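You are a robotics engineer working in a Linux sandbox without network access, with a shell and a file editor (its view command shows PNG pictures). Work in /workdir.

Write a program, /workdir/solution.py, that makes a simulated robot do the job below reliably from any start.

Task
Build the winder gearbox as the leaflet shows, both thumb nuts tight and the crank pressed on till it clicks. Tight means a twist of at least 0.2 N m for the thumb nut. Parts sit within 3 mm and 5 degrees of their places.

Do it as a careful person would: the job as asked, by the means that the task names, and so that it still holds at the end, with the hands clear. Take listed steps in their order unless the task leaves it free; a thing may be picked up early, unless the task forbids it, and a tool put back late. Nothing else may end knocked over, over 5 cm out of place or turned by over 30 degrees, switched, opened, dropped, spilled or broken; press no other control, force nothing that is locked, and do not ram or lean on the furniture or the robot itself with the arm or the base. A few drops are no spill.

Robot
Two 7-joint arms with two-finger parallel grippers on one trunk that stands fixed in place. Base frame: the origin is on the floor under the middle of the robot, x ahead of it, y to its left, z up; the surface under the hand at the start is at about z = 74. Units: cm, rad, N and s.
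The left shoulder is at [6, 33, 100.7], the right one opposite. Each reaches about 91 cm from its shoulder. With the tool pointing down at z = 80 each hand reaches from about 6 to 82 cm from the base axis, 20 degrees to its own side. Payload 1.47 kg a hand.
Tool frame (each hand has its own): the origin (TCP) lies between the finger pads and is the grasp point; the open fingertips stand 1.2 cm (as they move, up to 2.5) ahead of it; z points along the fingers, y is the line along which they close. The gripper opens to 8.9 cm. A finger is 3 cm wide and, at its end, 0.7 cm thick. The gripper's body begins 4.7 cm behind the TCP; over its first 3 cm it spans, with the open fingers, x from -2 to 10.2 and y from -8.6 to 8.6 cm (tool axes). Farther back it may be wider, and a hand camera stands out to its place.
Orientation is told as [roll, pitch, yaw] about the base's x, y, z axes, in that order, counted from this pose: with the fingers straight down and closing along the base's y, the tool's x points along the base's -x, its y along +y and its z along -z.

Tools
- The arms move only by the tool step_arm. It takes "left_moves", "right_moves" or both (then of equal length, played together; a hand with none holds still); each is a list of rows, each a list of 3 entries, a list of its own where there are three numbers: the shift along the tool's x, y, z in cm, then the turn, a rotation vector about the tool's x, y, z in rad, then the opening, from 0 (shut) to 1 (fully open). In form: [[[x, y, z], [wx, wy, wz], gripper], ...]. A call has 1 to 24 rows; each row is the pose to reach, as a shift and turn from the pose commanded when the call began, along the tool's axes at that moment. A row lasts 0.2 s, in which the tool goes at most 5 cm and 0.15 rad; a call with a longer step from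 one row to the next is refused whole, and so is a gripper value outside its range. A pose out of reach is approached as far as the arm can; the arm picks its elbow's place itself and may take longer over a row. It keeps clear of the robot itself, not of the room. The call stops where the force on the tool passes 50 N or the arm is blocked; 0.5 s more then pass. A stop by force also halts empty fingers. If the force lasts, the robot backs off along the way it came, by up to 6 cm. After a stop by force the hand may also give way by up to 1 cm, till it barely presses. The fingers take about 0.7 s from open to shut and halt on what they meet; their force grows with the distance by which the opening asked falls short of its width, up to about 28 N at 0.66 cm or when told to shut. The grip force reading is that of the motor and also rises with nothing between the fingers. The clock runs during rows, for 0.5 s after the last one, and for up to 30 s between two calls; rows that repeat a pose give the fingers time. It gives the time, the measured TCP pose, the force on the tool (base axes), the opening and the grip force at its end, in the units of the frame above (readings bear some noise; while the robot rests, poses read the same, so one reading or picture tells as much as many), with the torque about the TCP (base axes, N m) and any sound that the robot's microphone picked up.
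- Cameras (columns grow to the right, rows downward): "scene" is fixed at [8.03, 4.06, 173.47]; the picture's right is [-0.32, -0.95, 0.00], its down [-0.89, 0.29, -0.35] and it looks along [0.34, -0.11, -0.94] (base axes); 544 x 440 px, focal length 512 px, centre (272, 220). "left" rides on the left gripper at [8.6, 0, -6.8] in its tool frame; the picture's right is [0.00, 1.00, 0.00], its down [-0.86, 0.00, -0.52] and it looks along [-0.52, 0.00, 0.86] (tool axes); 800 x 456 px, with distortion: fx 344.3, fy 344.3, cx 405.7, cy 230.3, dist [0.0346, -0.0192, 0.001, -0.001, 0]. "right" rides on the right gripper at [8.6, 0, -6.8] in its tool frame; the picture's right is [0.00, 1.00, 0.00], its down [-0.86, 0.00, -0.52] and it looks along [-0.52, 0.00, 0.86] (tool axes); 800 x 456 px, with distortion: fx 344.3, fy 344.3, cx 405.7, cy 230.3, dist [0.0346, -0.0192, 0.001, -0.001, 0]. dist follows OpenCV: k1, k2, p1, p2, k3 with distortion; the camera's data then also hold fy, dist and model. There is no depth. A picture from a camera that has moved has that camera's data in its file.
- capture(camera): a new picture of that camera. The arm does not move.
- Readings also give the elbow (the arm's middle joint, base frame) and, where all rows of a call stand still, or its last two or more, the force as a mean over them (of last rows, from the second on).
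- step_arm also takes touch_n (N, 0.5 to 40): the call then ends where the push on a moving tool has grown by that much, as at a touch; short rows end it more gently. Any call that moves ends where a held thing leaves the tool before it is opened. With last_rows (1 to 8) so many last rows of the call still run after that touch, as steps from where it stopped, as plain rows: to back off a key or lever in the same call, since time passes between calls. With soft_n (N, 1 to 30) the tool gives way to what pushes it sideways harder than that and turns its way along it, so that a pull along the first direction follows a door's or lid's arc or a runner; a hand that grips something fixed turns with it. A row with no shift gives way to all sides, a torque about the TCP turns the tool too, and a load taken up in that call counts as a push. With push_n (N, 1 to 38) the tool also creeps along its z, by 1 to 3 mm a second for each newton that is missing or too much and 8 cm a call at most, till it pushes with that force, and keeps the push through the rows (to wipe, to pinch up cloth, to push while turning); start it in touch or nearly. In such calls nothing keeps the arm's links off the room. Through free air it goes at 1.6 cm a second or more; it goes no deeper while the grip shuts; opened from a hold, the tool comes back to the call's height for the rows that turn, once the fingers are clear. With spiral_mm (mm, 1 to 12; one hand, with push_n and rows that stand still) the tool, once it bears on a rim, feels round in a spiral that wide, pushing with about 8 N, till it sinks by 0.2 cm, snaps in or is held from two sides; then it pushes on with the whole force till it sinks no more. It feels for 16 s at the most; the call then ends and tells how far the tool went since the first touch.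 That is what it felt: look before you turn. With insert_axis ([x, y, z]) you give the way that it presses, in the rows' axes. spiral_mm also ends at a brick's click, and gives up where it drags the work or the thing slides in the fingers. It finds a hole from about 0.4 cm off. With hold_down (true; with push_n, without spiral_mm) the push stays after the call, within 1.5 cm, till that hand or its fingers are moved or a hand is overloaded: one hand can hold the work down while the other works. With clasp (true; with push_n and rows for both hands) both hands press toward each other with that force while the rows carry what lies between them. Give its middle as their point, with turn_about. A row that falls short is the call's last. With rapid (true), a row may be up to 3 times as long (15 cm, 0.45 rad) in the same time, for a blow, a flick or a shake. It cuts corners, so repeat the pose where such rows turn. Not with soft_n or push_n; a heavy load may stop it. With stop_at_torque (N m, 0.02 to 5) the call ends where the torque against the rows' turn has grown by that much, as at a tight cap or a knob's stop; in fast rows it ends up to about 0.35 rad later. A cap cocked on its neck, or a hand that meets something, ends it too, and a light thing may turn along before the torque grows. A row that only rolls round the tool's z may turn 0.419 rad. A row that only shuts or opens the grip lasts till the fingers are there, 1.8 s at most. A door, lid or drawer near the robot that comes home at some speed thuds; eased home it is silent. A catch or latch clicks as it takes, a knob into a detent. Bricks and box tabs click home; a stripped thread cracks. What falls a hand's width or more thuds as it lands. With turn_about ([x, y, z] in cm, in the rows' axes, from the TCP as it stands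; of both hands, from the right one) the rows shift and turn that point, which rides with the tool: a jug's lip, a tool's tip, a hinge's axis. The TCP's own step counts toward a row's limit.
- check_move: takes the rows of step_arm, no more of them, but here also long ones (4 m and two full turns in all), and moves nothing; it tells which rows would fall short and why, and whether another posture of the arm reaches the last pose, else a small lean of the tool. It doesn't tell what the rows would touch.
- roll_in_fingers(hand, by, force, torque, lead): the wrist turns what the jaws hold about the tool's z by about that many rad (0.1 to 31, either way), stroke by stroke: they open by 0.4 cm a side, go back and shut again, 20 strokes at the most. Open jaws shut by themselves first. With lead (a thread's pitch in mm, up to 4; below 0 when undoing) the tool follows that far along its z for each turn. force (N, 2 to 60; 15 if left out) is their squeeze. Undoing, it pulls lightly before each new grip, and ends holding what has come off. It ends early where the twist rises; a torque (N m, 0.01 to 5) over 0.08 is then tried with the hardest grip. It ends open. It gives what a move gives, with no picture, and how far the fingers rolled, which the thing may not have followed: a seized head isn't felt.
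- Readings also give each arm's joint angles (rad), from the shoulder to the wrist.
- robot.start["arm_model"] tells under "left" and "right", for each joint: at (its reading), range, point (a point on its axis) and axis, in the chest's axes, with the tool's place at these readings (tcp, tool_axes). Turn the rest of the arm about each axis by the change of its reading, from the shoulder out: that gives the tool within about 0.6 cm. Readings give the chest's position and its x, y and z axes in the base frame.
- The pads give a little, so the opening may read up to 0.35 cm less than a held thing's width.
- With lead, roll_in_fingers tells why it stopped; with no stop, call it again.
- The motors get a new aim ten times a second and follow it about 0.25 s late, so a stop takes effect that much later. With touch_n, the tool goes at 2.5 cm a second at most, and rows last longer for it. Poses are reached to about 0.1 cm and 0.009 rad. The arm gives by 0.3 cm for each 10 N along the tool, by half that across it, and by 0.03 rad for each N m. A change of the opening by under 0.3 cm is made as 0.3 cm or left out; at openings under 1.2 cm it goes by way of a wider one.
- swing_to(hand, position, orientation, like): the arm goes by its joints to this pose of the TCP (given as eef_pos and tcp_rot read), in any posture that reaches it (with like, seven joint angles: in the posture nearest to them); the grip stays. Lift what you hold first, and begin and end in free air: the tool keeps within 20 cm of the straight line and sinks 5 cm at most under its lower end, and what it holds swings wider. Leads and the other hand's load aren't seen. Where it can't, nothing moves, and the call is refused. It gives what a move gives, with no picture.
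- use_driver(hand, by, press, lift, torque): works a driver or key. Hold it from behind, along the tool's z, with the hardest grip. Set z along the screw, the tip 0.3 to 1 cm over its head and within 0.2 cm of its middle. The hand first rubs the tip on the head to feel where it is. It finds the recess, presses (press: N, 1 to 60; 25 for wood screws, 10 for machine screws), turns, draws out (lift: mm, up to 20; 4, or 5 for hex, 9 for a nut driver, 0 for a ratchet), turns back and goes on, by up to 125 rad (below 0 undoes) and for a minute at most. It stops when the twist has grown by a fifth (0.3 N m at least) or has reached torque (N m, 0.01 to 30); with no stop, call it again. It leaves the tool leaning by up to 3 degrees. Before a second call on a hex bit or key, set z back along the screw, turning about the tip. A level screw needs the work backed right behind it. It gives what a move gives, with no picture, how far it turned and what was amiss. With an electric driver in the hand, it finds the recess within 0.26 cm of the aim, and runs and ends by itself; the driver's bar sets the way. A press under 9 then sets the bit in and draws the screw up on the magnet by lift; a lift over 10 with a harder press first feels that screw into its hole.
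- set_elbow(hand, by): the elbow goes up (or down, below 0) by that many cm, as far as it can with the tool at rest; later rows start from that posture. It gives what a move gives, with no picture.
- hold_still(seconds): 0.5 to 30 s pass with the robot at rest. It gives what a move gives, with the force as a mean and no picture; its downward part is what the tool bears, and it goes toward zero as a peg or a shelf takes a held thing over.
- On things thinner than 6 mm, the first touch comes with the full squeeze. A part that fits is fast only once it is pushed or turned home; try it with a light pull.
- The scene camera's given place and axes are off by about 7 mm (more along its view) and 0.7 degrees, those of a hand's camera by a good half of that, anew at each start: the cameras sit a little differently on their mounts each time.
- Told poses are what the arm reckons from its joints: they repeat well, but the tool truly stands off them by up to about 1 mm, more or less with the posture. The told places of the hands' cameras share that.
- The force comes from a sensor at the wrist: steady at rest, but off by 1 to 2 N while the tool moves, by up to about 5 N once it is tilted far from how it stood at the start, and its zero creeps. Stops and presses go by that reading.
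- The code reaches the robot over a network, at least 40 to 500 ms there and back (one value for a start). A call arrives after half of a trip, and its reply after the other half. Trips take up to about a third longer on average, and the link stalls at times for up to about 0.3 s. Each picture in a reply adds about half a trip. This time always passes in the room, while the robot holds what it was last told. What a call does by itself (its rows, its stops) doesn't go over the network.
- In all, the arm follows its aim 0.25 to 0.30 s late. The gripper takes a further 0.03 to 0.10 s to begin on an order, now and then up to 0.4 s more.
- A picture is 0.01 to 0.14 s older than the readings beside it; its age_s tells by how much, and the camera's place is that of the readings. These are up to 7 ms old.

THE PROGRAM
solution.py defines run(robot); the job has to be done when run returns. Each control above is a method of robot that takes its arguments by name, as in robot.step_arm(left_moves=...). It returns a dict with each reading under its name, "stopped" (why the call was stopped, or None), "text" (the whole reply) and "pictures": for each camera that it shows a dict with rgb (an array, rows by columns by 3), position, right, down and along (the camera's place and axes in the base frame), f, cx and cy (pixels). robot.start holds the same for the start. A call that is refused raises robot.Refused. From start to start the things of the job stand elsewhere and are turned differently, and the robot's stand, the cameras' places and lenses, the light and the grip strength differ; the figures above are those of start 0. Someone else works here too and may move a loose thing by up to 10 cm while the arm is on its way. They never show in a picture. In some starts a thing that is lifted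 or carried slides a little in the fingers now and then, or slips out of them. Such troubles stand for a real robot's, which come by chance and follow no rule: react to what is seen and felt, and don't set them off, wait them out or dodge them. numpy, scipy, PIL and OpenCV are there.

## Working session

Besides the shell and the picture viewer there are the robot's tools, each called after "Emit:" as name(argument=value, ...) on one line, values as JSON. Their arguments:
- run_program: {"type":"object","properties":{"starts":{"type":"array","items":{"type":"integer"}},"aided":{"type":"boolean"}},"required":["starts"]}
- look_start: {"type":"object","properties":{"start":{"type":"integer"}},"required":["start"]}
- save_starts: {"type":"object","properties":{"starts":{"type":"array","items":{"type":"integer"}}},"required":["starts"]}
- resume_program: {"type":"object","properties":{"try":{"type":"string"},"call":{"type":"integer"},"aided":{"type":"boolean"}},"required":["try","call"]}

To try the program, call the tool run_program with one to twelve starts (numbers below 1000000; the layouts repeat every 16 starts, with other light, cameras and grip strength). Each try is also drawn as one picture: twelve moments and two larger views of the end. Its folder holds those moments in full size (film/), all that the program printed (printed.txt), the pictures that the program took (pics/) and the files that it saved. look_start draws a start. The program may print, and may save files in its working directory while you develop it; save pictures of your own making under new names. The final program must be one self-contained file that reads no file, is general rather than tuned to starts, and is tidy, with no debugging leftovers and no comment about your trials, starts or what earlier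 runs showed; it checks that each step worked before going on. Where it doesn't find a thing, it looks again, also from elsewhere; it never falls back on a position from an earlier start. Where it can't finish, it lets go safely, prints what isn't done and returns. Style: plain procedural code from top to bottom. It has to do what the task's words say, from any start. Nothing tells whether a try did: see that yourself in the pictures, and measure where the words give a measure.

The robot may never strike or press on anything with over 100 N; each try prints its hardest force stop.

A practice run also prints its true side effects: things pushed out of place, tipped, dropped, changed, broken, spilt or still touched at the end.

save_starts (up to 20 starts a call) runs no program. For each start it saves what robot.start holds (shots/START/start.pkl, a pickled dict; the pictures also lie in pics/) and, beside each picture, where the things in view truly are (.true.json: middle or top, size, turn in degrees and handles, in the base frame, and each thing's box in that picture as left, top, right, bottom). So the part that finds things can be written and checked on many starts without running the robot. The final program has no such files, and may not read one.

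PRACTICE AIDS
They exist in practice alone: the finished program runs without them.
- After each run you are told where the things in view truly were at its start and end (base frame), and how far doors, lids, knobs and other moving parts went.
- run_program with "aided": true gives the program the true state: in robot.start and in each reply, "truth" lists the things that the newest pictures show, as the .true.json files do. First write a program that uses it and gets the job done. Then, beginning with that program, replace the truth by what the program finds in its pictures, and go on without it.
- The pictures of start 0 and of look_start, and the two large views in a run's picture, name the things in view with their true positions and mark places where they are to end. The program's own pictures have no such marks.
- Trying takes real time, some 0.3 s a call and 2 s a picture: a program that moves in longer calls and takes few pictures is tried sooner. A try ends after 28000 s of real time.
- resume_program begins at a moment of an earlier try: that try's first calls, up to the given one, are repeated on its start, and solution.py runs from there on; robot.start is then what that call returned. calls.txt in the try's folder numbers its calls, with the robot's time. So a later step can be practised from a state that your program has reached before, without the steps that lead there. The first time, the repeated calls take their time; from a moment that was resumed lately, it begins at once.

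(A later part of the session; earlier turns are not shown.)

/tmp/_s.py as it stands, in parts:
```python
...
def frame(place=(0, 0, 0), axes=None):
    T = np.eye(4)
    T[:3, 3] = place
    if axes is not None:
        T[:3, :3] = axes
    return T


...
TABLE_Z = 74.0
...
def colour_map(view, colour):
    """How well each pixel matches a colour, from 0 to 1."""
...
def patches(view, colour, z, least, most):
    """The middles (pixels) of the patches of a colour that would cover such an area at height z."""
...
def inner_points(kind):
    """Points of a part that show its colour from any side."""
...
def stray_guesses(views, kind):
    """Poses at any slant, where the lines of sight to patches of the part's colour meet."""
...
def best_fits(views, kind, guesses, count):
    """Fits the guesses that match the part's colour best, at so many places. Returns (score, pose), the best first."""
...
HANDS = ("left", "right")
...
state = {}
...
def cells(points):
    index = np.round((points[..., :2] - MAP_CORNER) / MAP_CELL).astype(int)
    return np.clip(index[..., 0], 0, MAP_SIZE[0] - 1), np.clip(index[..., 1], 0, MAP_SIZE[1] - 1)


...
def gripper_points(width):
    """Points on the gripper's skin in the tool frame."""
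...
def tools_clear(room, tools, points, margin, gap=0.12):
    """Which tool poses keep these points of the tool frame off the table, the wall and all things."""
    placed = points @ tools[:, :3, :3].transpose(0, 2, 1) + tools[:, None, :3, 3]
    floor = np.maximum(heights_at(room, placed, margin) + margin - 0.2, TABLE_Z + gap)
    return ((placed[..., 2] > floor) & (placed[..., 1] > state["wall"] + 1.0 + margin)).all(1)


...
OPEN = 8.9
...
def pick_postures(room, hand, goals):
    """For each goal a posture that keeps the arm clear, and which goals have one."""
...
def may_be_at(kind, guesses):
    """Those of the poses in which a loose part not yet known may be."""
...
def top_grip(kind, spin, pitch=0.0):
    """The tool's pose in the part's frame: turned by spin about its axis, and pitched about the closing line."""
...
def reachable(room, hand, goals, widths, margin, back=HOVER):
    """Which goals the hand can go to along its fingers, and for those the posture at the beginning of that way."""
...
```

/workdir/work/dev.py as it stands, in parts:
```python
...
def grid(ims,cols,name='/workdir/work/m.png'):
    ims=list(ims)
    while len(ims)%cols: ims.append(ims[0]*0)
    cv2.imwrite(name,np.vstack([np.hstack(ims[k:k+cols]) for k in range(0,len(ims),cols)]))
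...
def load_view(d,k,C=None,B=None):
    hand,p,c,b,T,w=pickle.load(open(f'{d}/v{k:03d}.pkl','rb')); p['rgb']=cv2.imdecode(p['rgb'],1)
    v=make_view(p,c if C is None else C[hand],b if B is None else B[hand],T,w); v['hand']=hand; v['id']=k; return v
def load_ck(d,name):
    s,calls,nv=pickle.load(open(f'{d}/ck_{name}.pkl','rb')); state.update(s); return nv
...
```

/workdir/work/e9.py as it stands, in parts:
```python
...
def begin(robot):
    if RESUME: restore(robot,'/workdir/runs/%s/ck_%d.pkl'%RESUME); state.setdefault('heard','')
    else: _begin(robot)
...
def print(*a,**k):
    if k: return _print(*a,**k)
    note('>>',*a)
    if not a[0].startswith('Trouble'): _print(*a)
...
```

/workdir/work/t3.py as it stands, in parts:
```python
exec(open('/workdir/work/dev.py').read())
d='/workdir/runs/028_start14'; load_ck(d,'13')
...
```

```bash
cd /workdir; cat src/35_finding.py src/55_survey.py
```

```text
# ---------------------------------------------------------------------------------------------
# Finding the base and the parts in pictures
# ---------------------------------------------------------------------------------------------

# The tilts (degrees, about its x) in which each part can rest, and the area (cm2) that its colour covers.
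RESTS = {"bearing": (0,), "thumb nut": (0,), "spacer": (0, 90), "spool pinion": (0, 103), "double gear": (0, 31, 118),
         "crank gear": (0, 50, 116), "plate": (0,), "crank": (90, -90)}
AREAS = {"bearing": (0.6, 4), "thumb nut": (2, 11), "spacer": (1.2, 11), "spool pinion": (3, 16), "double gear": (8, 34),
         "crank gear": (8, 36), "plate": (25, 130), "crank": (3, 16)}


def patch_map(view, colour):
    """Like colour_map; white counts where it stands out from its surroundings."""
    if colour != "white":
        return colour_map(view, colour)
    if "white patches" not in view["maps"]:
        size = int(3.2 * view["lens"][0, 0] / max(view["pose"][2, 3] - TABLE_Z - 4, 8)) | 1
        raised = cv2.morphologyEx(colour_map(view, colour), cv2.MORPH_TOPHAT, np.ones((size, size), np.uint8))
        view["maps"]["white patches"] = ramp(raised, 0.2, 0.5) * ramp(view["maps"]["hsv"][1], 0.36, 0.22)
    return view["maps"]["white patches"]


def patches(view, colour, z, least, most):
    """The middles (pixels) of the patches of a colour that would cover such an area at height z."""
    mask = ((patch_map(view, colour) > 0.5) & (hidden_mask(view) == 0)).astype(np.uint8)
    _, _, stats, middles = cv2.connectedComponentsWithStats(cv2.morphologyEx(mask, cv2.MORPH_CLOSE, np.ones((3, 3), np.uint8)))
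    if len(middles) < 2:
        return np.zeros((0, 2))
    d = rays(view, middles[1:])
    depth = (z - view["pose"][2, 3]) / np.minimum(d[:, 2], -1e-3)
    area = stats[1:, cv2.CC_STAT_AREA] * (depth / view["lens"][0, 0]) ** 2 / np.linalg.norm(d, axis=1)
    return middles[1:][(area > least) & (area < most) & (stats[1:, cv2.CC_STAT_AREA] >= 6)]


def base_guesses(view):
    """Poses of the base that would explain three coloured dots in a row."""
    z = TABLE_Z + DOT_TOP
    dots = [patches(view, colour, z, 0.2, 1.3) for colour in DOTS]
    if min(map(len, dots)) == 0:
        return []
    first, middle, last = [on_plane(view, pixels, z) for pixels in dots]
    rows = [(a, b, c) for a in first for b in middle if np.linalg.norm(a - b) < 1.2 * SEAT_PITCH for c in last
            if abs(np.linalg.norm(c - a) - 2 * SEAT_PITCH) < 0.5 and np.linalg.norm((a + c) / 2 - b) < 0.25]
    return [frame(b, turn(UP * heading(c - a))) @ frame((0, -DOT_SIDE, -DOT_TOP)) for a, b, c in rows]


def spot_base(view):
    """The bare base's pose in one view, or None."""
    best, least = None, 0.55
    for guess in base_guesses(view):
        T, share, count = fit_pose([view], "base", guess, (0.3, 0.3, 0.4, 0.01, 0.01, 0.03), (5, 3, 2))
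        if share > least and count > 50:
            best, least = T, share
    return best


def calibrate(views):
    """How one hand's camera really sits on its mount, and the base's pose as that hand finds it."""
    sightings = [(view, T) for view, T in zip(views, map(spot_base, views)) if T is not None]
    if len(sightings) < 3:
        return None
    first, x = sightings[-1][1], np.zeros(9)
    doubt = np.array([0.5] * 3 + [0.006] * 3 + [2, 2, 0.1])

    def poses(x):
        return (frame(x[:3], turn(x[3:6])),
                frame((first[0, 3] + x[6], first[1, 3] + x[7], TABLE_Z), turn(UP * (heading(first[:, 0]) + x[8]))))

    def misses(x, matches):
        (correction, base), result = poses(x), [3 * x / doubt]
        for (view, _), (points, normals, edges, found) in zip(sightings, matches):
            pixels = project(dict(view, pose=view["told"] @ correction), apply(base, points))
            result.append(((pixels - edges) * normals).sum(1)[found])
        return np.concatenate(result)

    matches = [match_outline(view, "base", T, hidden_mask(view), 2) for view, T in sightings]
    return poses(least_squares(misses, x, loss="soft_l1", x_scale=doubt, args=(matches,)).x)


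def inner_points(kind):
    """Points of a part that show its colour from any side."""
    if kind in DISCS:
        return circle(0.87, PIECES[kind][0][:, 2].max(), count=12)
    if kind == "spacer":
        return np.vstack([circle(0.62, 4.0, count=8)] + [circle(0.35, z, count=3) for z in (0.5, 1.5, 2.5, 3.2)])
    pieces = BULK[kind][:2] if kind == "crank" else BULK[kind]
    points = np.vstack([p - 0.25 * np.clip((p - p.mean(0)) / (np.ptp(p, axis=0) / 2), -1, 1) for p in pieces])
    return np.vstack([points[::7]] + [(p[::31] + p.mean(0)) / 2 for p in pieces])


def resting_poses(kind):
    """The ways in which a part can rest on the table, each with the middle of its colour over the origin."""
    poses = []
    for tilt in RESTS[kind]:
        for yaw in np.arange(24) * np.pi / 12 if tilt or kind in ("plate", "crank") else [0.0]:
            R = turn(UP * yaw) @ turn([np.radians(tilt), 0, 0])
            middle = R @ inner_points(kind).mean(0)
            poses.append(frame((-middle[0], -middle[1], TABLE_Z - (body_of(kind) @ R[2]).min()), R))
    return np.array(poses)


def middle_of(kind, T):
    return apply(T, inner_points(kind).mean(0))


def settled(kind, T):
    """The pose in which a part that is about at T would rest on the table."""
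    spin = turn(UP * (heading(T[2, :2]) - np.pi / 2) * (kind not in ("plate", "crank")))
    ups = [spin @ [0, np.sin(tilt), np.cos(tilt)] for tilt in np.radians(RESTS[kind] + (90, 180) * (kind in DISCS))]
    T = turned(T, turn_between(T[:3, :3] @ max(ups, key=lambda up: up @ T[2, :3]), UP), middle_of(kind, T))
    return shifted(T, UP * (TABLE_Z - apply(T, body_of(kind))[:, 2].min()))


def rests_flat(kind, T):
    """Whether a pose is a plain one on a level support."""
    if kind == "crank":
        return np.abs(T[2, [0, 2]]).max() < 0.1
    if kind in GEARS + ("spacer",) and T[2, 2] > 0.999999:
        return True
    return kind not in GEARS and np.abs(settled(kind, T) - T).max() < 0.01


def fit_part(views, kind, T, *manner):
    """Like fit_pose, trying teeth in every phase, which the pose that it returns leaves out."""
    if kind not in TEETH:
        return fit_pose(views, kind, T, *manner)[:2]
    fits = [fit_pose(views, kind, T @ frame(axes=turn(UP * phase)), *manner)
            for phase in np.arange(0, 2 * np.pi / TEETH[kind] - 0.01, np.pi / 24)]
    best, share, _ = max(fits, key=lambda fit: fit[1])
    return frame(best[:3, 3], turn_between(T[:3, 2], best[:3, 2]) @ T[:3, :3]), share


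def refine(views, kind, T, slack=1.0):
    """Fits a resting part closely, flat on the table unless it clearly leans on something.
    Returns its pose and the share of its outline that fits."""
    spin, flat = 0.2 * (kind not in ("bearing", "spacer")), rests_flat(kind, T)
    if not flat:
        doubt, axes = (slack, slack, slack, 0.15, 0.15, spin), None
    elif kind != "crank" and abs(T[2, 2]) < 0.5:
        doubt, axes = (slack, slack, 0, 0, 0, 0.2), np.eye(3)
    else:
        lean, height = 0.06 * (kind == "crank"), 0.15 * (kind in GEARS + ("crank", "spacer"))
        doubt, axes = (slack, slack, height, lean, lean, spin), turn(UP * heading(T[:3, 0]))
    reaches = (16, 8, 8, 4, 2, 2) if kind == "plate" else (8, 4, 2, 2)
    T, share = fit_part(views, kind, T, doubt, reaches, axes, middle_of(kind, T))
    rest = settled(kind, T)
    if not flat and rests_flat(kind, rest) and np.abs(rest - T).max() < 1.0:
        rest, fitting = refine(views, kind, rest, slack)
        if fitting > share - 0.04:
            return rest, fitting
    return T, share


def table_guesses(views, kind):
    """Poses on the table in which a part would explain a patch of its colour."""
    rests = resting_poses(kind)
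    heights = rests[:, 2, :3] @ inner_points(kind).mean(0) + rests[:, 2, 3]
    guesses = [np.zeros((0, 4, 4))]
    for view in views:
        for pixel in patches(view, COLOUR[kind], heights.mean(), *AREAS[kind]):
            eye, d = view["pose"][:3, 3], rays(view, pixel)[0]
            poses = rests.copy()
            poses[:, :2, 3] += (eye + d * (heights[:, None] - eye[2]) / d[2])[:, :2]
            guesses.append(poses)
    return np.concatenate(guesses)


def stray_guesses(views, kind):
    """Poses at any slant, where the lines of sight to patches of the part's colour meet."""
    least, most = AREAS[kind]
    lines = [(view["pose"][:3, 3], unit(rays(view, pixel)[0])) for view in views
             for pixel in patches(view, COLOUR[kind], TABLE_Z + 2, 0.4 * least, 2 * most)]
    meetings = []
    for (a, u), (b, v) in itertools.combinations(lines, 2):
        if u @ v < 0.97 and np.linalg.norm(a - b) > 1:
            s, t = np.linalg.solve([[1, -u @ v], [u @ v, -1]], [(b - a) @ u, (b - a) @ v])
            meetings.append((np.linalg.norm(a + s * u - b - t * v), (a + s * u + b + t * v) / 2))
    middles = []
    for gap, point in sorted(meetings, key=lambda meeting: meeting[0]):
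        if gap < 0.25 * np.sqrt(most) and 0 < point[2] - TABLE_Z < 11 and all(np.linalg.norm(point - m) > 0.3 for m in middles):
            middles.append(point)
    tilts = np.arange({"plate": 3, "bearing": 7, "thumb nut": 7, "spacer": 7}.get(kind, 13)) * np.pi / 12
    spins = np.arange({"plate": 12, "crank": 24}.get(kind, 1)) * np.pi / 12
    slants = [turn(tilt * level(way)) for tilt in tilts for way in np.arange(0, 6.28, np.pi / 12 / max(np.sin(tilt), 0.01))]
    poses = np.array([frame(axes=slant @ turn(UP * spin)) @ frame(-inner_points(kind).mean(0)) for slant in slants for spin in spins])
    guesses = (np.array([frame(m) for m in middles[:30000 // len(poses)]]).reshape(-1, 1, 4, 4) @ poses).reshape(-1, 4, 4)
    return guesses[(guesses[:, 2, :3] @ body_of(kind)[::5].T).min(1) + guesses[:, 2, 3] > TABLE_Z - 0.6]


def spacer_guesses(views, base):
    """Poses on the base, which is much of a spacer's colour, in which a spacer's rim and sides would run along edges."""
    rests = resting_poses("spacer")[:13]
    places = np.array([(x, y, BLOCK_TOP if abs(x) < 9.4 and abs(y) < 2.2 else SOLE_TOP)
                       for x in np.arange(-11, 11.1, 0.25) for y in np.arange(-4.5, 4.6, 0.25)])
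    poses = np.concatenate([base @ frame(place - TABLE_Z * UP) @ rests for place in places])
    axes, contrast = poses[:, None, :3, 2], np.zeros(len(poses))
    for view in views:
        sight = poses[:, None, :3, 3] + 2 * axes - view["pose"][:3, 3]
        across = np.cross(axes, sight)
        across /= np.linalg.norm(across, axis=2, keepdims=True)
        radial = circle(1, 0, count=8) @ poses[:, :3, :3].transpose(0, 2, 1)
        outward = np.concatenate([radial] + [across, -across] * 4, 1)
        heights = np.c_[np.repeat(4.0 * ((sight * axes).sum(2) < 0), 8, 1), np.tile(np.arange(8) * 0.45 + 0.4, (len(poses), 1))]
        inner, outer = [project(view, poses[:, None, :3, 3] + heights[..., None] * axes + radius * outward) for radius in (0.62, 0.98)]
        bright = colour_map(view, "bright")
        step = np.abs(sample(bright, inner) - sample(bright, outer)) * sample(patch_map(view, "white"), inner)
        contrast += (ramp(step, 0.03, 0.2) * in_picture(view, inner)).mean(1)
    return poses[np.argsort(-contrast)[:25]]


def best_fits(views, kind, guesses, count):
    """Fits the guesses that match the part's colour best, at so many places. Returns (score, pose), the best first."""
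    if len(guesses) == 0:
        return []
    points = inner_points(kind) @ guesses[:, :3, :3].transpose(0, 2, 1) + guesses[:, None, :3, 3]
    middles, hits, sights = points.mean(1), [], []
    for view in views:
        pixels = project(view, points)
        near = 25 / np.maximum(np.linalg.norm(middles - view["pose"][:3, 3], axis=1), 25)
        seen = near[:, None] * in_picture(view, pixels) * (sample(hidden_mask(view), pixels) == 0)
        hits.append((seen * sample(patch_map(view, COLOUR[kind]), pixels)).mean(1))
        sights.append(seen.mean(1))
    match, found = np.sum(hits, 0) / (np.sum(sights, 0) + 0.1), []
    while match.max() > 0.3 and len(found) < count:
        here = np.linalg.norm(middles - middles[match.argmax()], axis=1) < (6 if kind == "plate" else 2.2)
        best_views = [views[k] for k in np.argsort([-hit[match.argmax()] for hit in hits])[:4]]
        untried, fits = match * here, []
        while untried.max() > 0.3 and len(fits) < 6 and max([0] + [fit[0] for fit in fits]) < 0.85:
            upright = untried * (guesses[:, 2, 2] > 0.999)
            k = np.argmax(upright if upright.max() > 0.7 * untried.max() else untried)
            T, share = refine(best_views, kind, guesses[k])
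            sunk = apply(T, body_of(kind))[:, 2].min() < TABLE_Z - 0.35
            fits.append((0.0 if sunk else np.sqrt(share * match[k]), T))
            untried[np.linalg.norm(points - points[k], axis=2).max(1) < 0.9] = 0
            untried[np.abs(guesses[:, :3, :3] - guesses[k, :3, :3]).max((1, 2)) < 0.1] = 0
        found.append(max(fits, key=lambda fit: fit[0]))
        match[here] = 0
    return sorted(found, key=lambda fit: -fit[0])
# ---------------------------------------------------------------------------------------------
# Looking over the table
# ---------------------------------------------------------------------------------------------

COUNTS = {"plate": 1, "double gear": 1, "crank gear": 1, "crank": 1, "spool pinion": 1,
          "bearing": 6, "thumb nut": 2, "spacer": 2}
LEAST_SCORES = {"bearing": 0.48, "thumb nut": 0.62, "spacer": 0.65}
LOOKOUTS = {"right": [(48, -33, np.pi / 2), (33, -12, -0.1), (35, -15, -np.pi / 2), (58, -15, -np.pi / 2)],
            "left": [(42, 42, -np.pi / 2), (62, 30, -np.pi / 2), (33, 12, 0.1), (42, 8, np.pi / 2)]}
CLOSER_LOOKS = [(66, -33), (40, -38), (33, -15), (60, -10), (82, -35), (35, 15), (55, 12), (45, 35), (68, 25), (82, 18)]


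def tour(hand):
    """Pictures of the table from high up."""
    views = []
    park(OTHER[hand])
    for x, y, yaw in LOOKOUTS[hand]:
        travel(hand, frame((x, y, 104), tool_axes(yaw)))
        views.append(look(hand))
    return views


def look_around(hand, point, count, distance=13.0, spread=0.0):
    """Pictures of a point from poses that are as unlike one another as the arm can manage."""
    outward = cross(unit((point - shoulder(hand)) * [1, 1, 0]), UP)
    leans = [0 * UP] + [turn(UP * way) @ outward * size for size in (0.35, 0.65) for way in (0, 1.2, -1.2)]
    goals = np.array([frame(point, tool_axes(yaw, lean)) @ frame((0, aside, -distance - 8 * np.linalg.norm(lean)))
                      for lean in leans for yaw in np.pi / 2 + np.arange(8) * np.pi / 4 for aside in (-spread, spread)])
    room = room_without()
    goals = goals[tools_clear(room, goals, gripper_points(opening(hand)), 2.0, 10.0)]
    postures, found = pick_postures(room, hand, goals)
    goals, postures, chosen, views = goals[found], postures[found], [0], []
    if len(goals) == 0:
        return views
    while len(chosen) < min(count, len(goals)):
        likeness = np.einsum("nij,mij->nm", goals[:, :3, :3], goals[chosen, :3, :3]).max(1)
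        likeness += 0.02 * (-1) ** len(chosen) * np.einsum("ni,ni->n", goals[:, :3, 1], goals[:, :3, 3] - point)
        chosen.append(np.argmin(likeness + 4 * goals[:, 2, 2] * (len(chosen) == 1)))
    park(OTHER[hand])
    for k in sorted(chosen, key=lambda k: postures[k, 6] * np.sign(-joints(hand)[6])):
        travel(hand, goals[k], postures[k])
        views.append(look(hand))
    return views


def map_room(views):
    """Where the table is bare and where the wall runs. Large things at the back are leaflets that lean back."""
    ground = np.stack([MAP_X, MAP_Y, np.full(MAP_SIZE, TABLE_Z)], -1)
    bare = np.zeros(MAP_SIZE, np.uint8)
    for view in views:
        pixels = project(view, ground)
        bare |= (in_picture(view, pixels) & ((ground - view["pose"][:3, 3]) @ view["pose"][:3, 2] > 1)
                 & (sample(widened(hidden_mask(view), 2.0), pixels) == 0)
                 & (sample(cv2.blur(colour_map(view, "green"), (3, 3)), pixels) > 0.6))
    _, labels, stats, _ = cv2.connectedComponentsWithStats(cv2.morphologyEx(bare, cv2.MORPH_OPEN, np.ones((5, 5))))
    bare = labels == 1 + np.argmax(stats[1:, cv2.CC_STAT_AREA])
    edge = np.percentile(MAP_Y[0, bare[bare.sum(1) > 80].argmax(1)], 30)
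    front = np.percentile(MAP_X[bare[:, bare.sum(0) > 40].argmax(0), 0], 30)
    table = (MAP_Y > edge) & (MAP_X > front)
    covered = (table & ~bare & (MAP_X > front + 33)).astype(np.uint8)
    sheets, wide = [cv2.morphologyEx(covered, cv2.MORPH_OPEN, np.ones((size, size))) for size in (57, 13)]
    for _ in range(20):
        sheets = cv2.dilate(sheets, np.ones((3, 3))) & wide
    behind = np.cumsum(np.maximum.accumulate(sheets, 0), 0) * MAP_CELL
    tall = np.where(behind > 0, TABLE_Z + np.minimum(1.0 + 1.6 * behind, 28), 0).astype(np.float32)
    state.update(wall=edge - 1.5, bare=bare, table=table, tall=tall)


def on_base(places):
    return (np.abs(apply(inverse(state["base"]), places))[..., :2] < [11.3, 4.8]).all(-1)


def may_be_at(kind, guesses):
    """Those of the poses in which a loose part not yet known may be."""
    middles = guesses[:, :3] @ np.append(inner_points(kind).mean(0), 1)
    free = state["table"][cells(middles)] & (state["tall"][cells(middles)] == 0) & (np.abs(middles[:, :2]) < [96, 64]).all(1)
    for part in state["parts"]:
        if part["pose"] is not None and part["kind"] != "plate":
            free &= np.linalg.norm(middles - middle_of(part["kind"], part["pose"]), axis=1) > 1.5
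    return guesses[free]


def lost_parts():
    held = [h["part"] for h in state["held"].values()]
    return [p for p in state["parts"] if p["pose"] is None and not any(p is h for h in held)]


def loose_parts(kind):
    return [p for p in state["parts"] if p["kind"] == kind and p["pose"] is not None and not p["placed"]]


def candidates(views, kind, count, strays):
    """Where the views show a part of this kind on the table and, with strays, on or against other things."""
    known = [(p["pose"], BULK[p["kind"]]) for p in state["parts"] if p["placed"]] + [(state["base"], [SOLE, BLOCK] + STUDS)]
    masked = [dict(view, maps=dict(view["maps"], fingers=hidden_mask(view, known))) for view in views]
    guesses = may_be_at(kind, table_guesses(masked, kind))
    found = best_fits(masked, kind, guesses[~on_base(guesses[:, :3, 3])], count + 6)
    if strays:
        found += [(score - 0.06, T) for score, T in best_fits(views, kind, may_be_at(kind, stray_guesses(views, kind)), 4)]
    if strays and kind == "spacer":
        found += [(score - 0.13, T) for score, T in best_fits(views, kind, may_be_at(kind, spacer_guesses(views, state["base"])), 3)]
    denials = [place for denied, place in state["denied"] if denied == kind]
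    found = [(score - 0.08 * sum(np.linalg.norm(middle_of(kind, T) - place) < 1.5 for place in denials), T) for score, T in found]
    return sorted(found, key=lambda fit: -fit[0])


def list_parts(views, strays=False):
    """Gives a pose to each lost part that the views show."""
    for kind in COUNTS:
        missing = [p for p in lost_parts() if p["kind"] == kind]
        if missing and views:
            for score, T in candidates(views, kind, len(missing), strays):
                if missing and score > LEAST_SCORES.get(kind, 0.55) and len(may_be_at(kind, T[None])):
                    missing.pop(0)["pose"] = T


def map_clutter():
    """All else that covers the table is taken to be low things, which the fingers should avoid."""
    other = (state["table"] & ~state["bare"]).astype(np.uint8)
    shapes = [apply(p["pose"], body_of(p["kind"])) for p in state["parts"] if p["pose"] is not None]
    for points in shapes + [apply(state["base"], SOLE)]:
        other[widened(footprint(points), 1.0) > 0] = 0
    state["clutter"] = cv2.morphologyEx(other, cv2.MORPH_OPEN, np.ones((5, 5))) * np.float32(TABLE_Z + 2.1)


def look_closer(wanting):
    for x, y in CLOSER_LOOKS:
        if wanting():
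            list_parts(look_around("left" if y > 0 else "right", np.array([x, y, TABLE_Z]), 3, 20.0), strays=True)


def survey():
    views = {hand: tour(hand) for hand in ("right", "left")}
    for hand in HANDS:
        state["balance"][hand] = white_balance(views[hand])
        for view in views[hand]:
            view["rgb"] *= np.float32(state["balance"][hand])
    map_room(views["left"] + views["right"])
    bases = [T for T in map(spot_base, views["left"] + views["right"]) if T is not None]
    for hand, x, y in [("left", 48, 5), ("right", 48, -15), ("right", 66, -15), ("right", 35, -15), ("left", 62, 15)]:
        if not bases:
            bases = [T for T in map(spot_base, look_around(hand, np.array([x, y, TABLE_Z]), 2, 22)) if T is not None]
    if not bases:
        raise Trouble("the base is not to be seen")
    state["base"] = bases[0]
    for hand in HANDS:
        for distance in (14, 17, 21):
            views[hand] += look_around(hand, apply(state["base"], [0, DOT_SIDE / 2, BLOCK_TOP]), 4, distance, 6.0)
            found = calibrate(views[hand])
            if found:
                break
        else:
            raise Trouble(f"the {hand} camera does not find the base")
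        state["correction"][hand], state["base by"][hand] = found
        for view in views[hand]:
            view.update(pose=view["told"] @ state["correction"][hand], maps={})
    state["base"] = state["base by"]["right"]
    map_room(views["left"] + views["right"])
    list_parts(views["left"] + views["right"])
    list_parts(views["left"] + views["right"], strays=True)
    look_closer(lost_parts)
    map_clutter()


def lose(part, place):
    part.update({"pose": None, "last seen": place, "searches": 0})


def deny(part):
    """Gives up a part's supposed pose, and trusts a later sighting of it in the same place less."""
    place = middle_of(part["kind"], part["pose"])
    state["denied"].append((part["kind"], place))
    lose(part, place)


def review(view):
    """Forgets the places of loose parts that this view shows to be bare table."""
    for part in state["parts"]:
        if part["pose"] is not None and not part["placed"]:
            points = apply(part["pose"], inner_points(part["kind"]))
            pixels, depth = project(view, points), (points - view["pose"][:3, 3]) @ view["pose"][:3, 2]
            if depth.min() > 3 and (in_picture(view, pixels) * sample(colour_map(view, "green"), pixels[None])[0]).mean() > 0.6:
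                lose(part, points.mean(0))


def search(kind):
    """Looks for lost parts where they were last seen and, if none of this kind is at hand, all over the table."""
    for part in lost_parts():
        if "last seen" in part and (part["searches"] == 0 or part["kind"] == kind):
            point, views = np.append(part["last seen"][:2], TABLE_Z), []
            hands = sorted(HANDS, key=lambda h: np.linalg.norm(point - shoulder(h)))
            part["searches"] += 1
            for hand, distance in zip(hands + hands[:1], np.roll([19.0, 23.0, 13.0], part["searches"] - 1)):
                if part["pose"] is None:
                    views += look_around(hand, point, 3, distance)
                    list_parts(views, strays=True)
    if not loose_parts(kind):
        views = tour("right") + tour("left")
        for view in views:
            review(view)
        list_parts(views, strays=True)
        look_closer(lambda: not loose_parts(kind))


def begin(robot):
    nothing = np.zeros(MAP_SIZE, np.float32)
    state.update({"robot": robot, "now": robot.start, "tall": nothing, "clutter": nothing, "base by": {}, "held": {}, "heard": "",
                  "parts": [{"kind": kind, "pose": None, "placed": False, "tried": []}
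                            for kind in COUNTS for _ in range(COUNTS[kind])],
                  "denied": [], "asked": dict.fromkeys(HANDS, OPEN), "balance": dict.fromkeys(HANDS, 1.0),
                  "correction": dict.fromkeys(HANDS, np.eye(4)), "mounts": {hand: [] for hand in HANDS}})
    load_arms(robot.start)
    state["aim"] = {hand: tool(hand) for hand in HANDS}
    state["parked"] = {hand: postures_for(hand, PARKED[hand], SWIVELS[hand][0])[0][0] for hand in HANDS}
    balls, radii = arm_balls("right", joints("right"))
    state["wall"] = min(-50.0, (balls[0, :, 1] - radii).min() - 0.5, tool("right")[1, 3] - 12)
```

```bash
cd /workdir; awk '/CHECKPOINT 13/{f=1} f' runs/032_start32/log.txt | grep -E "^  view|FIT|PUT|PICK|>>|base moves" | tr '\n' ' ' | cut -c1-1800; cat > work/t5.py <<'EOF'
exec(open('/workdir/work/dev.py').read())
import sys
def raw(run,k):
    v=load_view('/workdir/runs/'+run,k); im=(v['rgb'][:,:,::-1].clip(0,1)**0.8*255).astype(np.uint8); im=cv2.resize(im,(600,342)); cv2.putText(im,run+' '+str(k),(2,14),0,0.5,(0,255,255)); return im
a=sys.argv[1:]; grid([raw(a[i],int(a[i+1])) for i in range(0,len(a),2)],2)
EOF
awk '/CHECKPOINT 14/{f=1} f' runs/032_start35/log.txt | grep -E "^  view|FIT|PUT|PICK|>>|candidates" | head -30 | cut -c1-200
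```

```text
PICK thumb nut [ 47.944 -43.187  74.   ] [-0.  0.  1.] 0.0 right put down (0, 0, 0.3) 16.2 -2.09 [-0.26  0.15  0.  ]   view 59 right   view 60 right PUT DOWN   view 61 right PICK thumb nut [29.  3. 74.] [0. 0. 1.] 2.618 left fit (0, 0, 0.3) 2.1 -2.62 [0. 0. 0.]   view 62 left   view 63 left FIT thumb nut [-8.26  0.    6.9 ] left   view 64 left   view 65 left   view 66 left   view 67 left   view 68 left    base moves [ 0.033 -0.035] 0.005 >> Trouble: the base had to be looked for. FIT thumb nut [-8.26  0.    6.9 ] left   view 69 left   view 70 left   view 71 left   view 72 left   view 73 left    base moves [0.015 0.002] -0.0003 >> Trouble: the base had to be looked for. FIT thumb nut [-8.26  0.    6.9 ] left   view 74 left   view 75 left   view 76 left   view 77 left   view 78 left    base moves [-0.048  0.004] 0.0002 >> Trouble: the base had to be looked for. PUT DOWN   view 79 left PICK thumb nut [29.  3. 74.] [0. 0. 1.] 2.618 left fit (0, 0, 0.3) 1.8 -2.62 [0. 0. 0.]   view 80 left   view 81 left FIT thumb nut [-8.26  0.    6.9 ] left   view 82 left   view 83 left   view 84 left   view 85 left   view 86 left    base moves [-0.008 -0.008] -0.0002 >> Trouble: the base had to be looked for. FIT thumb nut [-8.26  0.    6.9 ] left   view 87 left   view 88 left   view 89 left   view 90 left   view 91 left    base moves [-0.012  0.018] -0.0008 >> Trouble: the base had to be looked for. FIT thumb nut [-8.26  0.    6.9 ] left   view 92 left    base moves [0.015 0.036] 0.0 PICK crank [35.162 29.862 74.972] [-0.998  0.067 -0.006] -1.638 left hand over (4.2, 0, 3.9) 0.7 3.07 [0. 0. 0.]   view 93 left   view 94 left   view 95 left   view 96 left   view 97 right FIT crank [-3.63  0.    8.  ] right   view 98 right    base moves [0.003 0.058] 0.0038 >> The gearbox is built: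 both thum
PICK crank [48.294 32.708 75.08 ] [-0.999  0.027 -0.027] -1.597 left hand over (4.2, 0, 3.9) 1.1 3.11 [0. 0. 0.]
  view 78 left
  view 79 left
  view 80 left
  view 81 left
  view 82 right
FIT crank [-3.63  0.    8.  ] right
  view 83 right
>> Trouble: the crank is 0.2 cm off its height.
PICK crank [58.503 -3.284 82.2  ] [ 0. -0.  1.] -1.57 right fit (0, 0, 0.5) 8.6 -1.31 [0. 0. 0.]
  view 84 right
  view 85 right
>> Trouble: the crank is not where it was.
  view 86 right
  view 87 right
  view 88 right
   candidates crank [86, 87, 88] [(0.0, 50.4, 46.4, 75.0, 0.0)]
  view 89 left
  view 90 left
  view 91 left
   candidates crank [86, 87, 88, 89, 90, 91] [(0.0, 50.4, 46.4, 75.0, 0.0)]
  view 92 right
  view 93 right
  view 94 right
   candidates crank [86, 87, 88, 89, 90, 91, 92, 93, 94] [(0.19, 56.3, -3.6, 78.5, 0.89), (0.18, 51.3, 45.6, 75.0, -0.02)]
  view 95 right
  view 96 right
  view 97 right
  view 98 right
  view 99 left
```

```bash
cd /workdir; python work/t5.py 032_start32 64 032_start32 92 032_start35 84 032_start35 86 032_start35 87 032_start35 88
```

```text
(no output)
```

View /workdir/work/m.png

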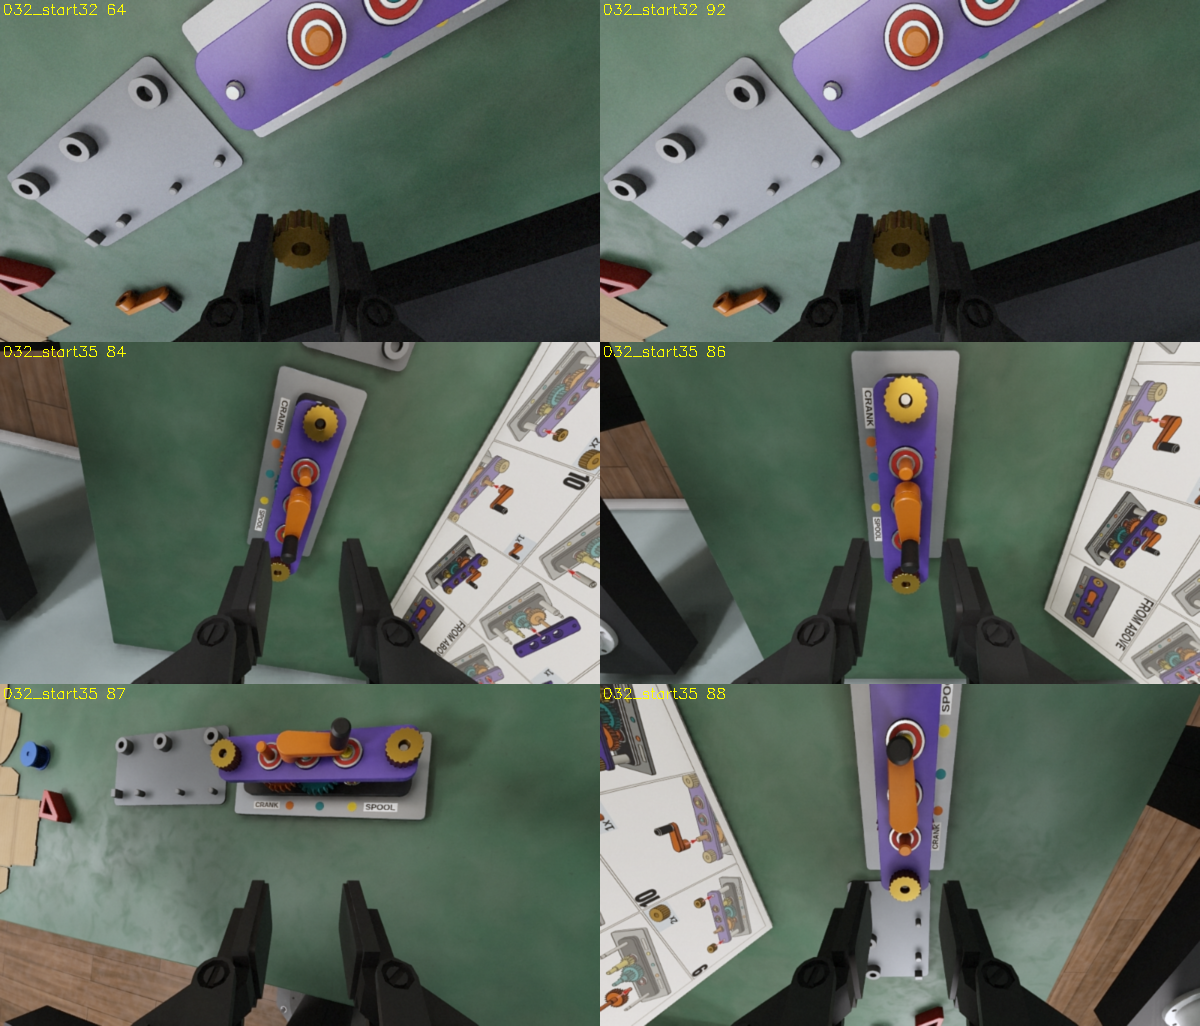

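```bash
cd /workdir; cat > work/t6.py <<'EOF'
exec(open('/workdir/work/dev.py').read())
d='/workdir/runs/032_start38'; load_ck(d,'13')
print(state['base'][:3,3], state['wall'])
for hand in HANDS:
  for place in ([8.26,0,6.9],[-8.26,0,6.9]):
    kind='thumb nut'; spins=np.arange(12)*np.pi/6
    goals = np.array([state["base by"][hand] @ frame(place) @ top_grip(kind, spin) for spin in spins])
    room = {0: np.maximum(state["tall"], state["clutter"])}
    good, postures = reachable(room, hand, goals, [OPEN / 2], 0.5, 9.0)
    c=[tools_clear(room,goals@frame((0,0,-b)),gripper_points(OPEN/2),0.5,0.05).astype(int) for b in (0,3)]
    print(hand,place,good.astype(int),c[0],pick_postures(room,hand,goals)[1].astype(int),postures[:,6].round(1))
    print('   tall',[ (round(x,1),float(state['tall'][cells(np.array([x,goals[0,1,3],0]))])) for x in np.arange(72,84,1.5)])
d='/workdir/runs/032_start35'; load_ck(d,'end')
vs=[load_view(d,k) for k in (86,87,88)]
g=stray_guesses(vs,'crank'); print(len(g), len(may_be_at('crank',g)))
print(np.unique((g[:, :3] @ np.append(inner_points('crank').mean(0), 1)).round(1),axis=0))
for s,T in best_fits(vs,'crank',g,3): print(s,T[:3,3],T[:3,2],T[:3,0])
for v in vs: print(patches(v,'orange',TABLE_Z+2,0,1000),patches(v,'orange',TABLE_Z+2,1.2,32))
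d='/workdir/runs/032_start39'; v=load_view(d,88); colour_map(v,'orange'); h,s,val=v['maps']['hsv']
for nm,(x,y) in dict(crank=(412,250),crank2=(412,280),floor=(370,250),floor2=(440,240),floor3=(300,100)).items(): print(nm,h[y,x],s[y,x],val[y,x])
EOF
python work/t6.py
```

```text
[68.56  -6.899 74.   ] -49.75
left [8.26, 0, 6.9] [0 0 0 0 0 0 0 0 0 0 0 0] [1 1 1 1 1 1 1 1 1 1 1 1] [0 0 0 0 0 0 0 0 0 0 0 0] [0. 0. 0. 0. 0. 0. 0. 0. 0. 0. 0. 0.]
   tall [(np.float64(72.0), 0.0), (np.float64(73.5), 0.0), (np.float64(75.0), 0.0), (np.float64(76.5), 0.0), (np.float64(78.0), 0.0), (np.float64(79.5), 0.0), (np.float64(81.0), 0.0), (np.float64(82.5), 0.0)]
left [-8.26, 0, 6.9] [0 0 0 0 0 0 0 0 0 0 0 0] [1 1 1 1 1 1 1 1 1 1 1 1] [1 1 1 1 1 1 1 1 1 1 1 1] [ 2.   2.6  3.  -2.7 -2.2 -1.6 -1.1 -0.6 -0.1  0.5  1.   1.5]
   tall [(np.float64(72.0), 0.0), (np.float64(73.5), 0.0), (np.float64(75.0), 0.0), (np.float64(76.5), 0.0), (np.float64(78.0), 0.0), (np.float64(79.5), 0.0), (np.float64(81.0), 0.0), (np.float64(82.5), 0.0)]
right [8.26, 0, 6.9] [1 1 1 1 1 1 1 1 1 1 1 1] [1 1 1 1 1 1 1 1 1 1 1 1] [1 1 1 1 1 1 1 1 1 1 1 1] [-1.3 -1.9 -2.4 -2.9  2.8  2.3  1.8  1.3  0.8  0.2 -0.3 -0.8]
   tall [(np.float64(72.0), 0.0), (np.float64(73.5), 0.0), (np.float64(75.0), 0.0), (np.float64(76.5), 0.0), (np.float64(78.0), 0.0), (np.float64(79.5), 0.0), (np.float64(81.0), 0.0), (np.float64(82.5), 0.0)]
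right [-8.26, 0, 6.9] [0 0 0 0 0 0 0 0 0 0 0 0] [1 1 1 1 1 1 1 1 1 1 1 1] [1 1 1 1 1 1 1 1 1 1 1 1] [-1.1 -1.6 -2.1 -2.6  3.   2.6  2.1  1.5  1.   0.5 -0.  -0.6]
   tall [(np.float64(72.0), 0.0), (np.float64(73.5), 0.0), (np.float64(75.0), 0.0), (np.float64(76.5), 0.0), (np.float64(78.0), 0.0), (np.float64(79.5), 0.0), (np.float64(81.0), 0.0), (np.float64(82.5), 0.0)]
27072 0
[[ 58.5  -3.   82.3]
 [ 58.7  -7.2  82.6]
 [ 58.7  -6.7  81.2]
 [ 58.9  -6.8  81.4]
 [ 79.8  -1.4  78.3]
 [ 80.4 -10.3  78.8]]
0.7891788790530402 [58.653 -5.406 81.395] [-0.016 -0.203  0.979] [ 0.053 -0.978 -0.202]
0.35487791125021484 [80.427 -1.585 75.695] [ 0.679 -0.051  0.732] [-0.734 -0.057  0.677]
0.23763721551401665 [58.444 -4.6   80.974] [ 0.534  0.814 -0.228] [-0.162  0.363  0.918]
[[405.523  83.388]
 [406.728  79.641]
 [698.205  92.556]
 [723.785 101.724]
 [756.274 116.437]
 [ 44.652 163.803]
 [360.485 132.491]
 [690.667 149.667]
 [409.727 215.61 ]
 [796.596 210.982]
 [743.894 235.773]
 [686.95  231.75 ]
 [708.049 243.343]
 [734.262 262.677]
 [678.318 268.091]
 [704.156 279.   ]
 [692.649 294.537]
 [397.977 309.791]
 [420.48  311.88 ]
 [664.098 320.295]
 [407.167 322.75 ]
 [641.125 326.042]
 [654.734 340.846]
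 [646.414 358.414]
 [640.37  371.772]
 [758.333 396.889]
 [781.631 415.302]
 [797.643 427.714]
 [771.    443.   ]] [[756.274 116.437]
 [ 44.652 163.803]
 [409.727 215.61 ]
 [708.049 243.343]
 [734.262 262.677]
 [654.734 340.846]
 [781.631 415.302]]
[[  7.18   43.604]
 [ 15.033  44.9  ]
 [ 26.444  46.333]
 [533.03   83.07 ]
 [408.364  81.024]
 [307.175  96.194]
 [538.982  79.284]
 [352.432  89.113]
 [ 10.692  83.231]
 [ 14.286  89.286]
 [295.652  91.879]
 [  1.825 116.475]
 [ 19.471 134.414]
 [ 14.833 125.667]
 [469.583 131.583]
 [  7.    133.5  ]
 [372.539 137.519]
 [ 85.973 163.04 ]
 [  5.525 160.325]
 [ 20.149 190.104]
 [ 45.549 166.471]
 [385.622 161.414]
 [ 36.125 174.875]
 [ 42.318 184.955]
 [ 47.948 205.804]
 [ 80.    183.   ]
 [ 37.    191.5  ]
 [ 40.042 222.167]
 [ 32.833 227.833]
 [ 44.667 239.5  ]
 [ 10.583 254.   ]
 [ 99.999 389.457]
 [361.215 437.116]] [[  7.18   43.604]
 [408.364  81.024]
 [352.432  89.113]
 [372.539 137.519]
 [ 20.149 190.104]
 [ 45.549 166.471]
 [361.215 437.116]]
[[ 10.895  12.803]
 [793.173  42.345]
 [ 16.436  70.846]
 [ 50.211  72.368]
 [387.     74.429]
 [403.114 150.604]
 [  2.506 108.034]
 [130.214 157.536]
 [706.195 294.425]
 [450.703 168.678]
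 [  1.737 177.421]
 [103.851 207.007]
 [160.14  199.134]
 [137.151 204.167]
 [406.251 220.335]
 [405.569 260.725]
 [406.293 274.488]
 [133.273 291.309]
 [ 84.768 302.429]
 [154.    299.286]
 [ 74.667 307.958]
 [174.722 318.175]
 [157.927 327.439]
 [150.747 351.173]
 [ 75.571 388.143]
 [ 20.265 419.244]
 [434.154 436.359]
 [455.333 433.333]] [[ 16.436  70.846]
 [403.114 150.604]
 [103.851 207.007]
 [406.251 220.335]
 [ 84.768 302.429]
 [ 20.265 419.244]]
crank 20.184395 0.8683671 0.23849247
crank2 21.412485 0.9090587 0.18495658
floor 24.05614 0.49403435 0.32105026
floor2 27.329742 0.40717846 0.25129637
floor3 23.971941 0.3244881 0.5661723
```

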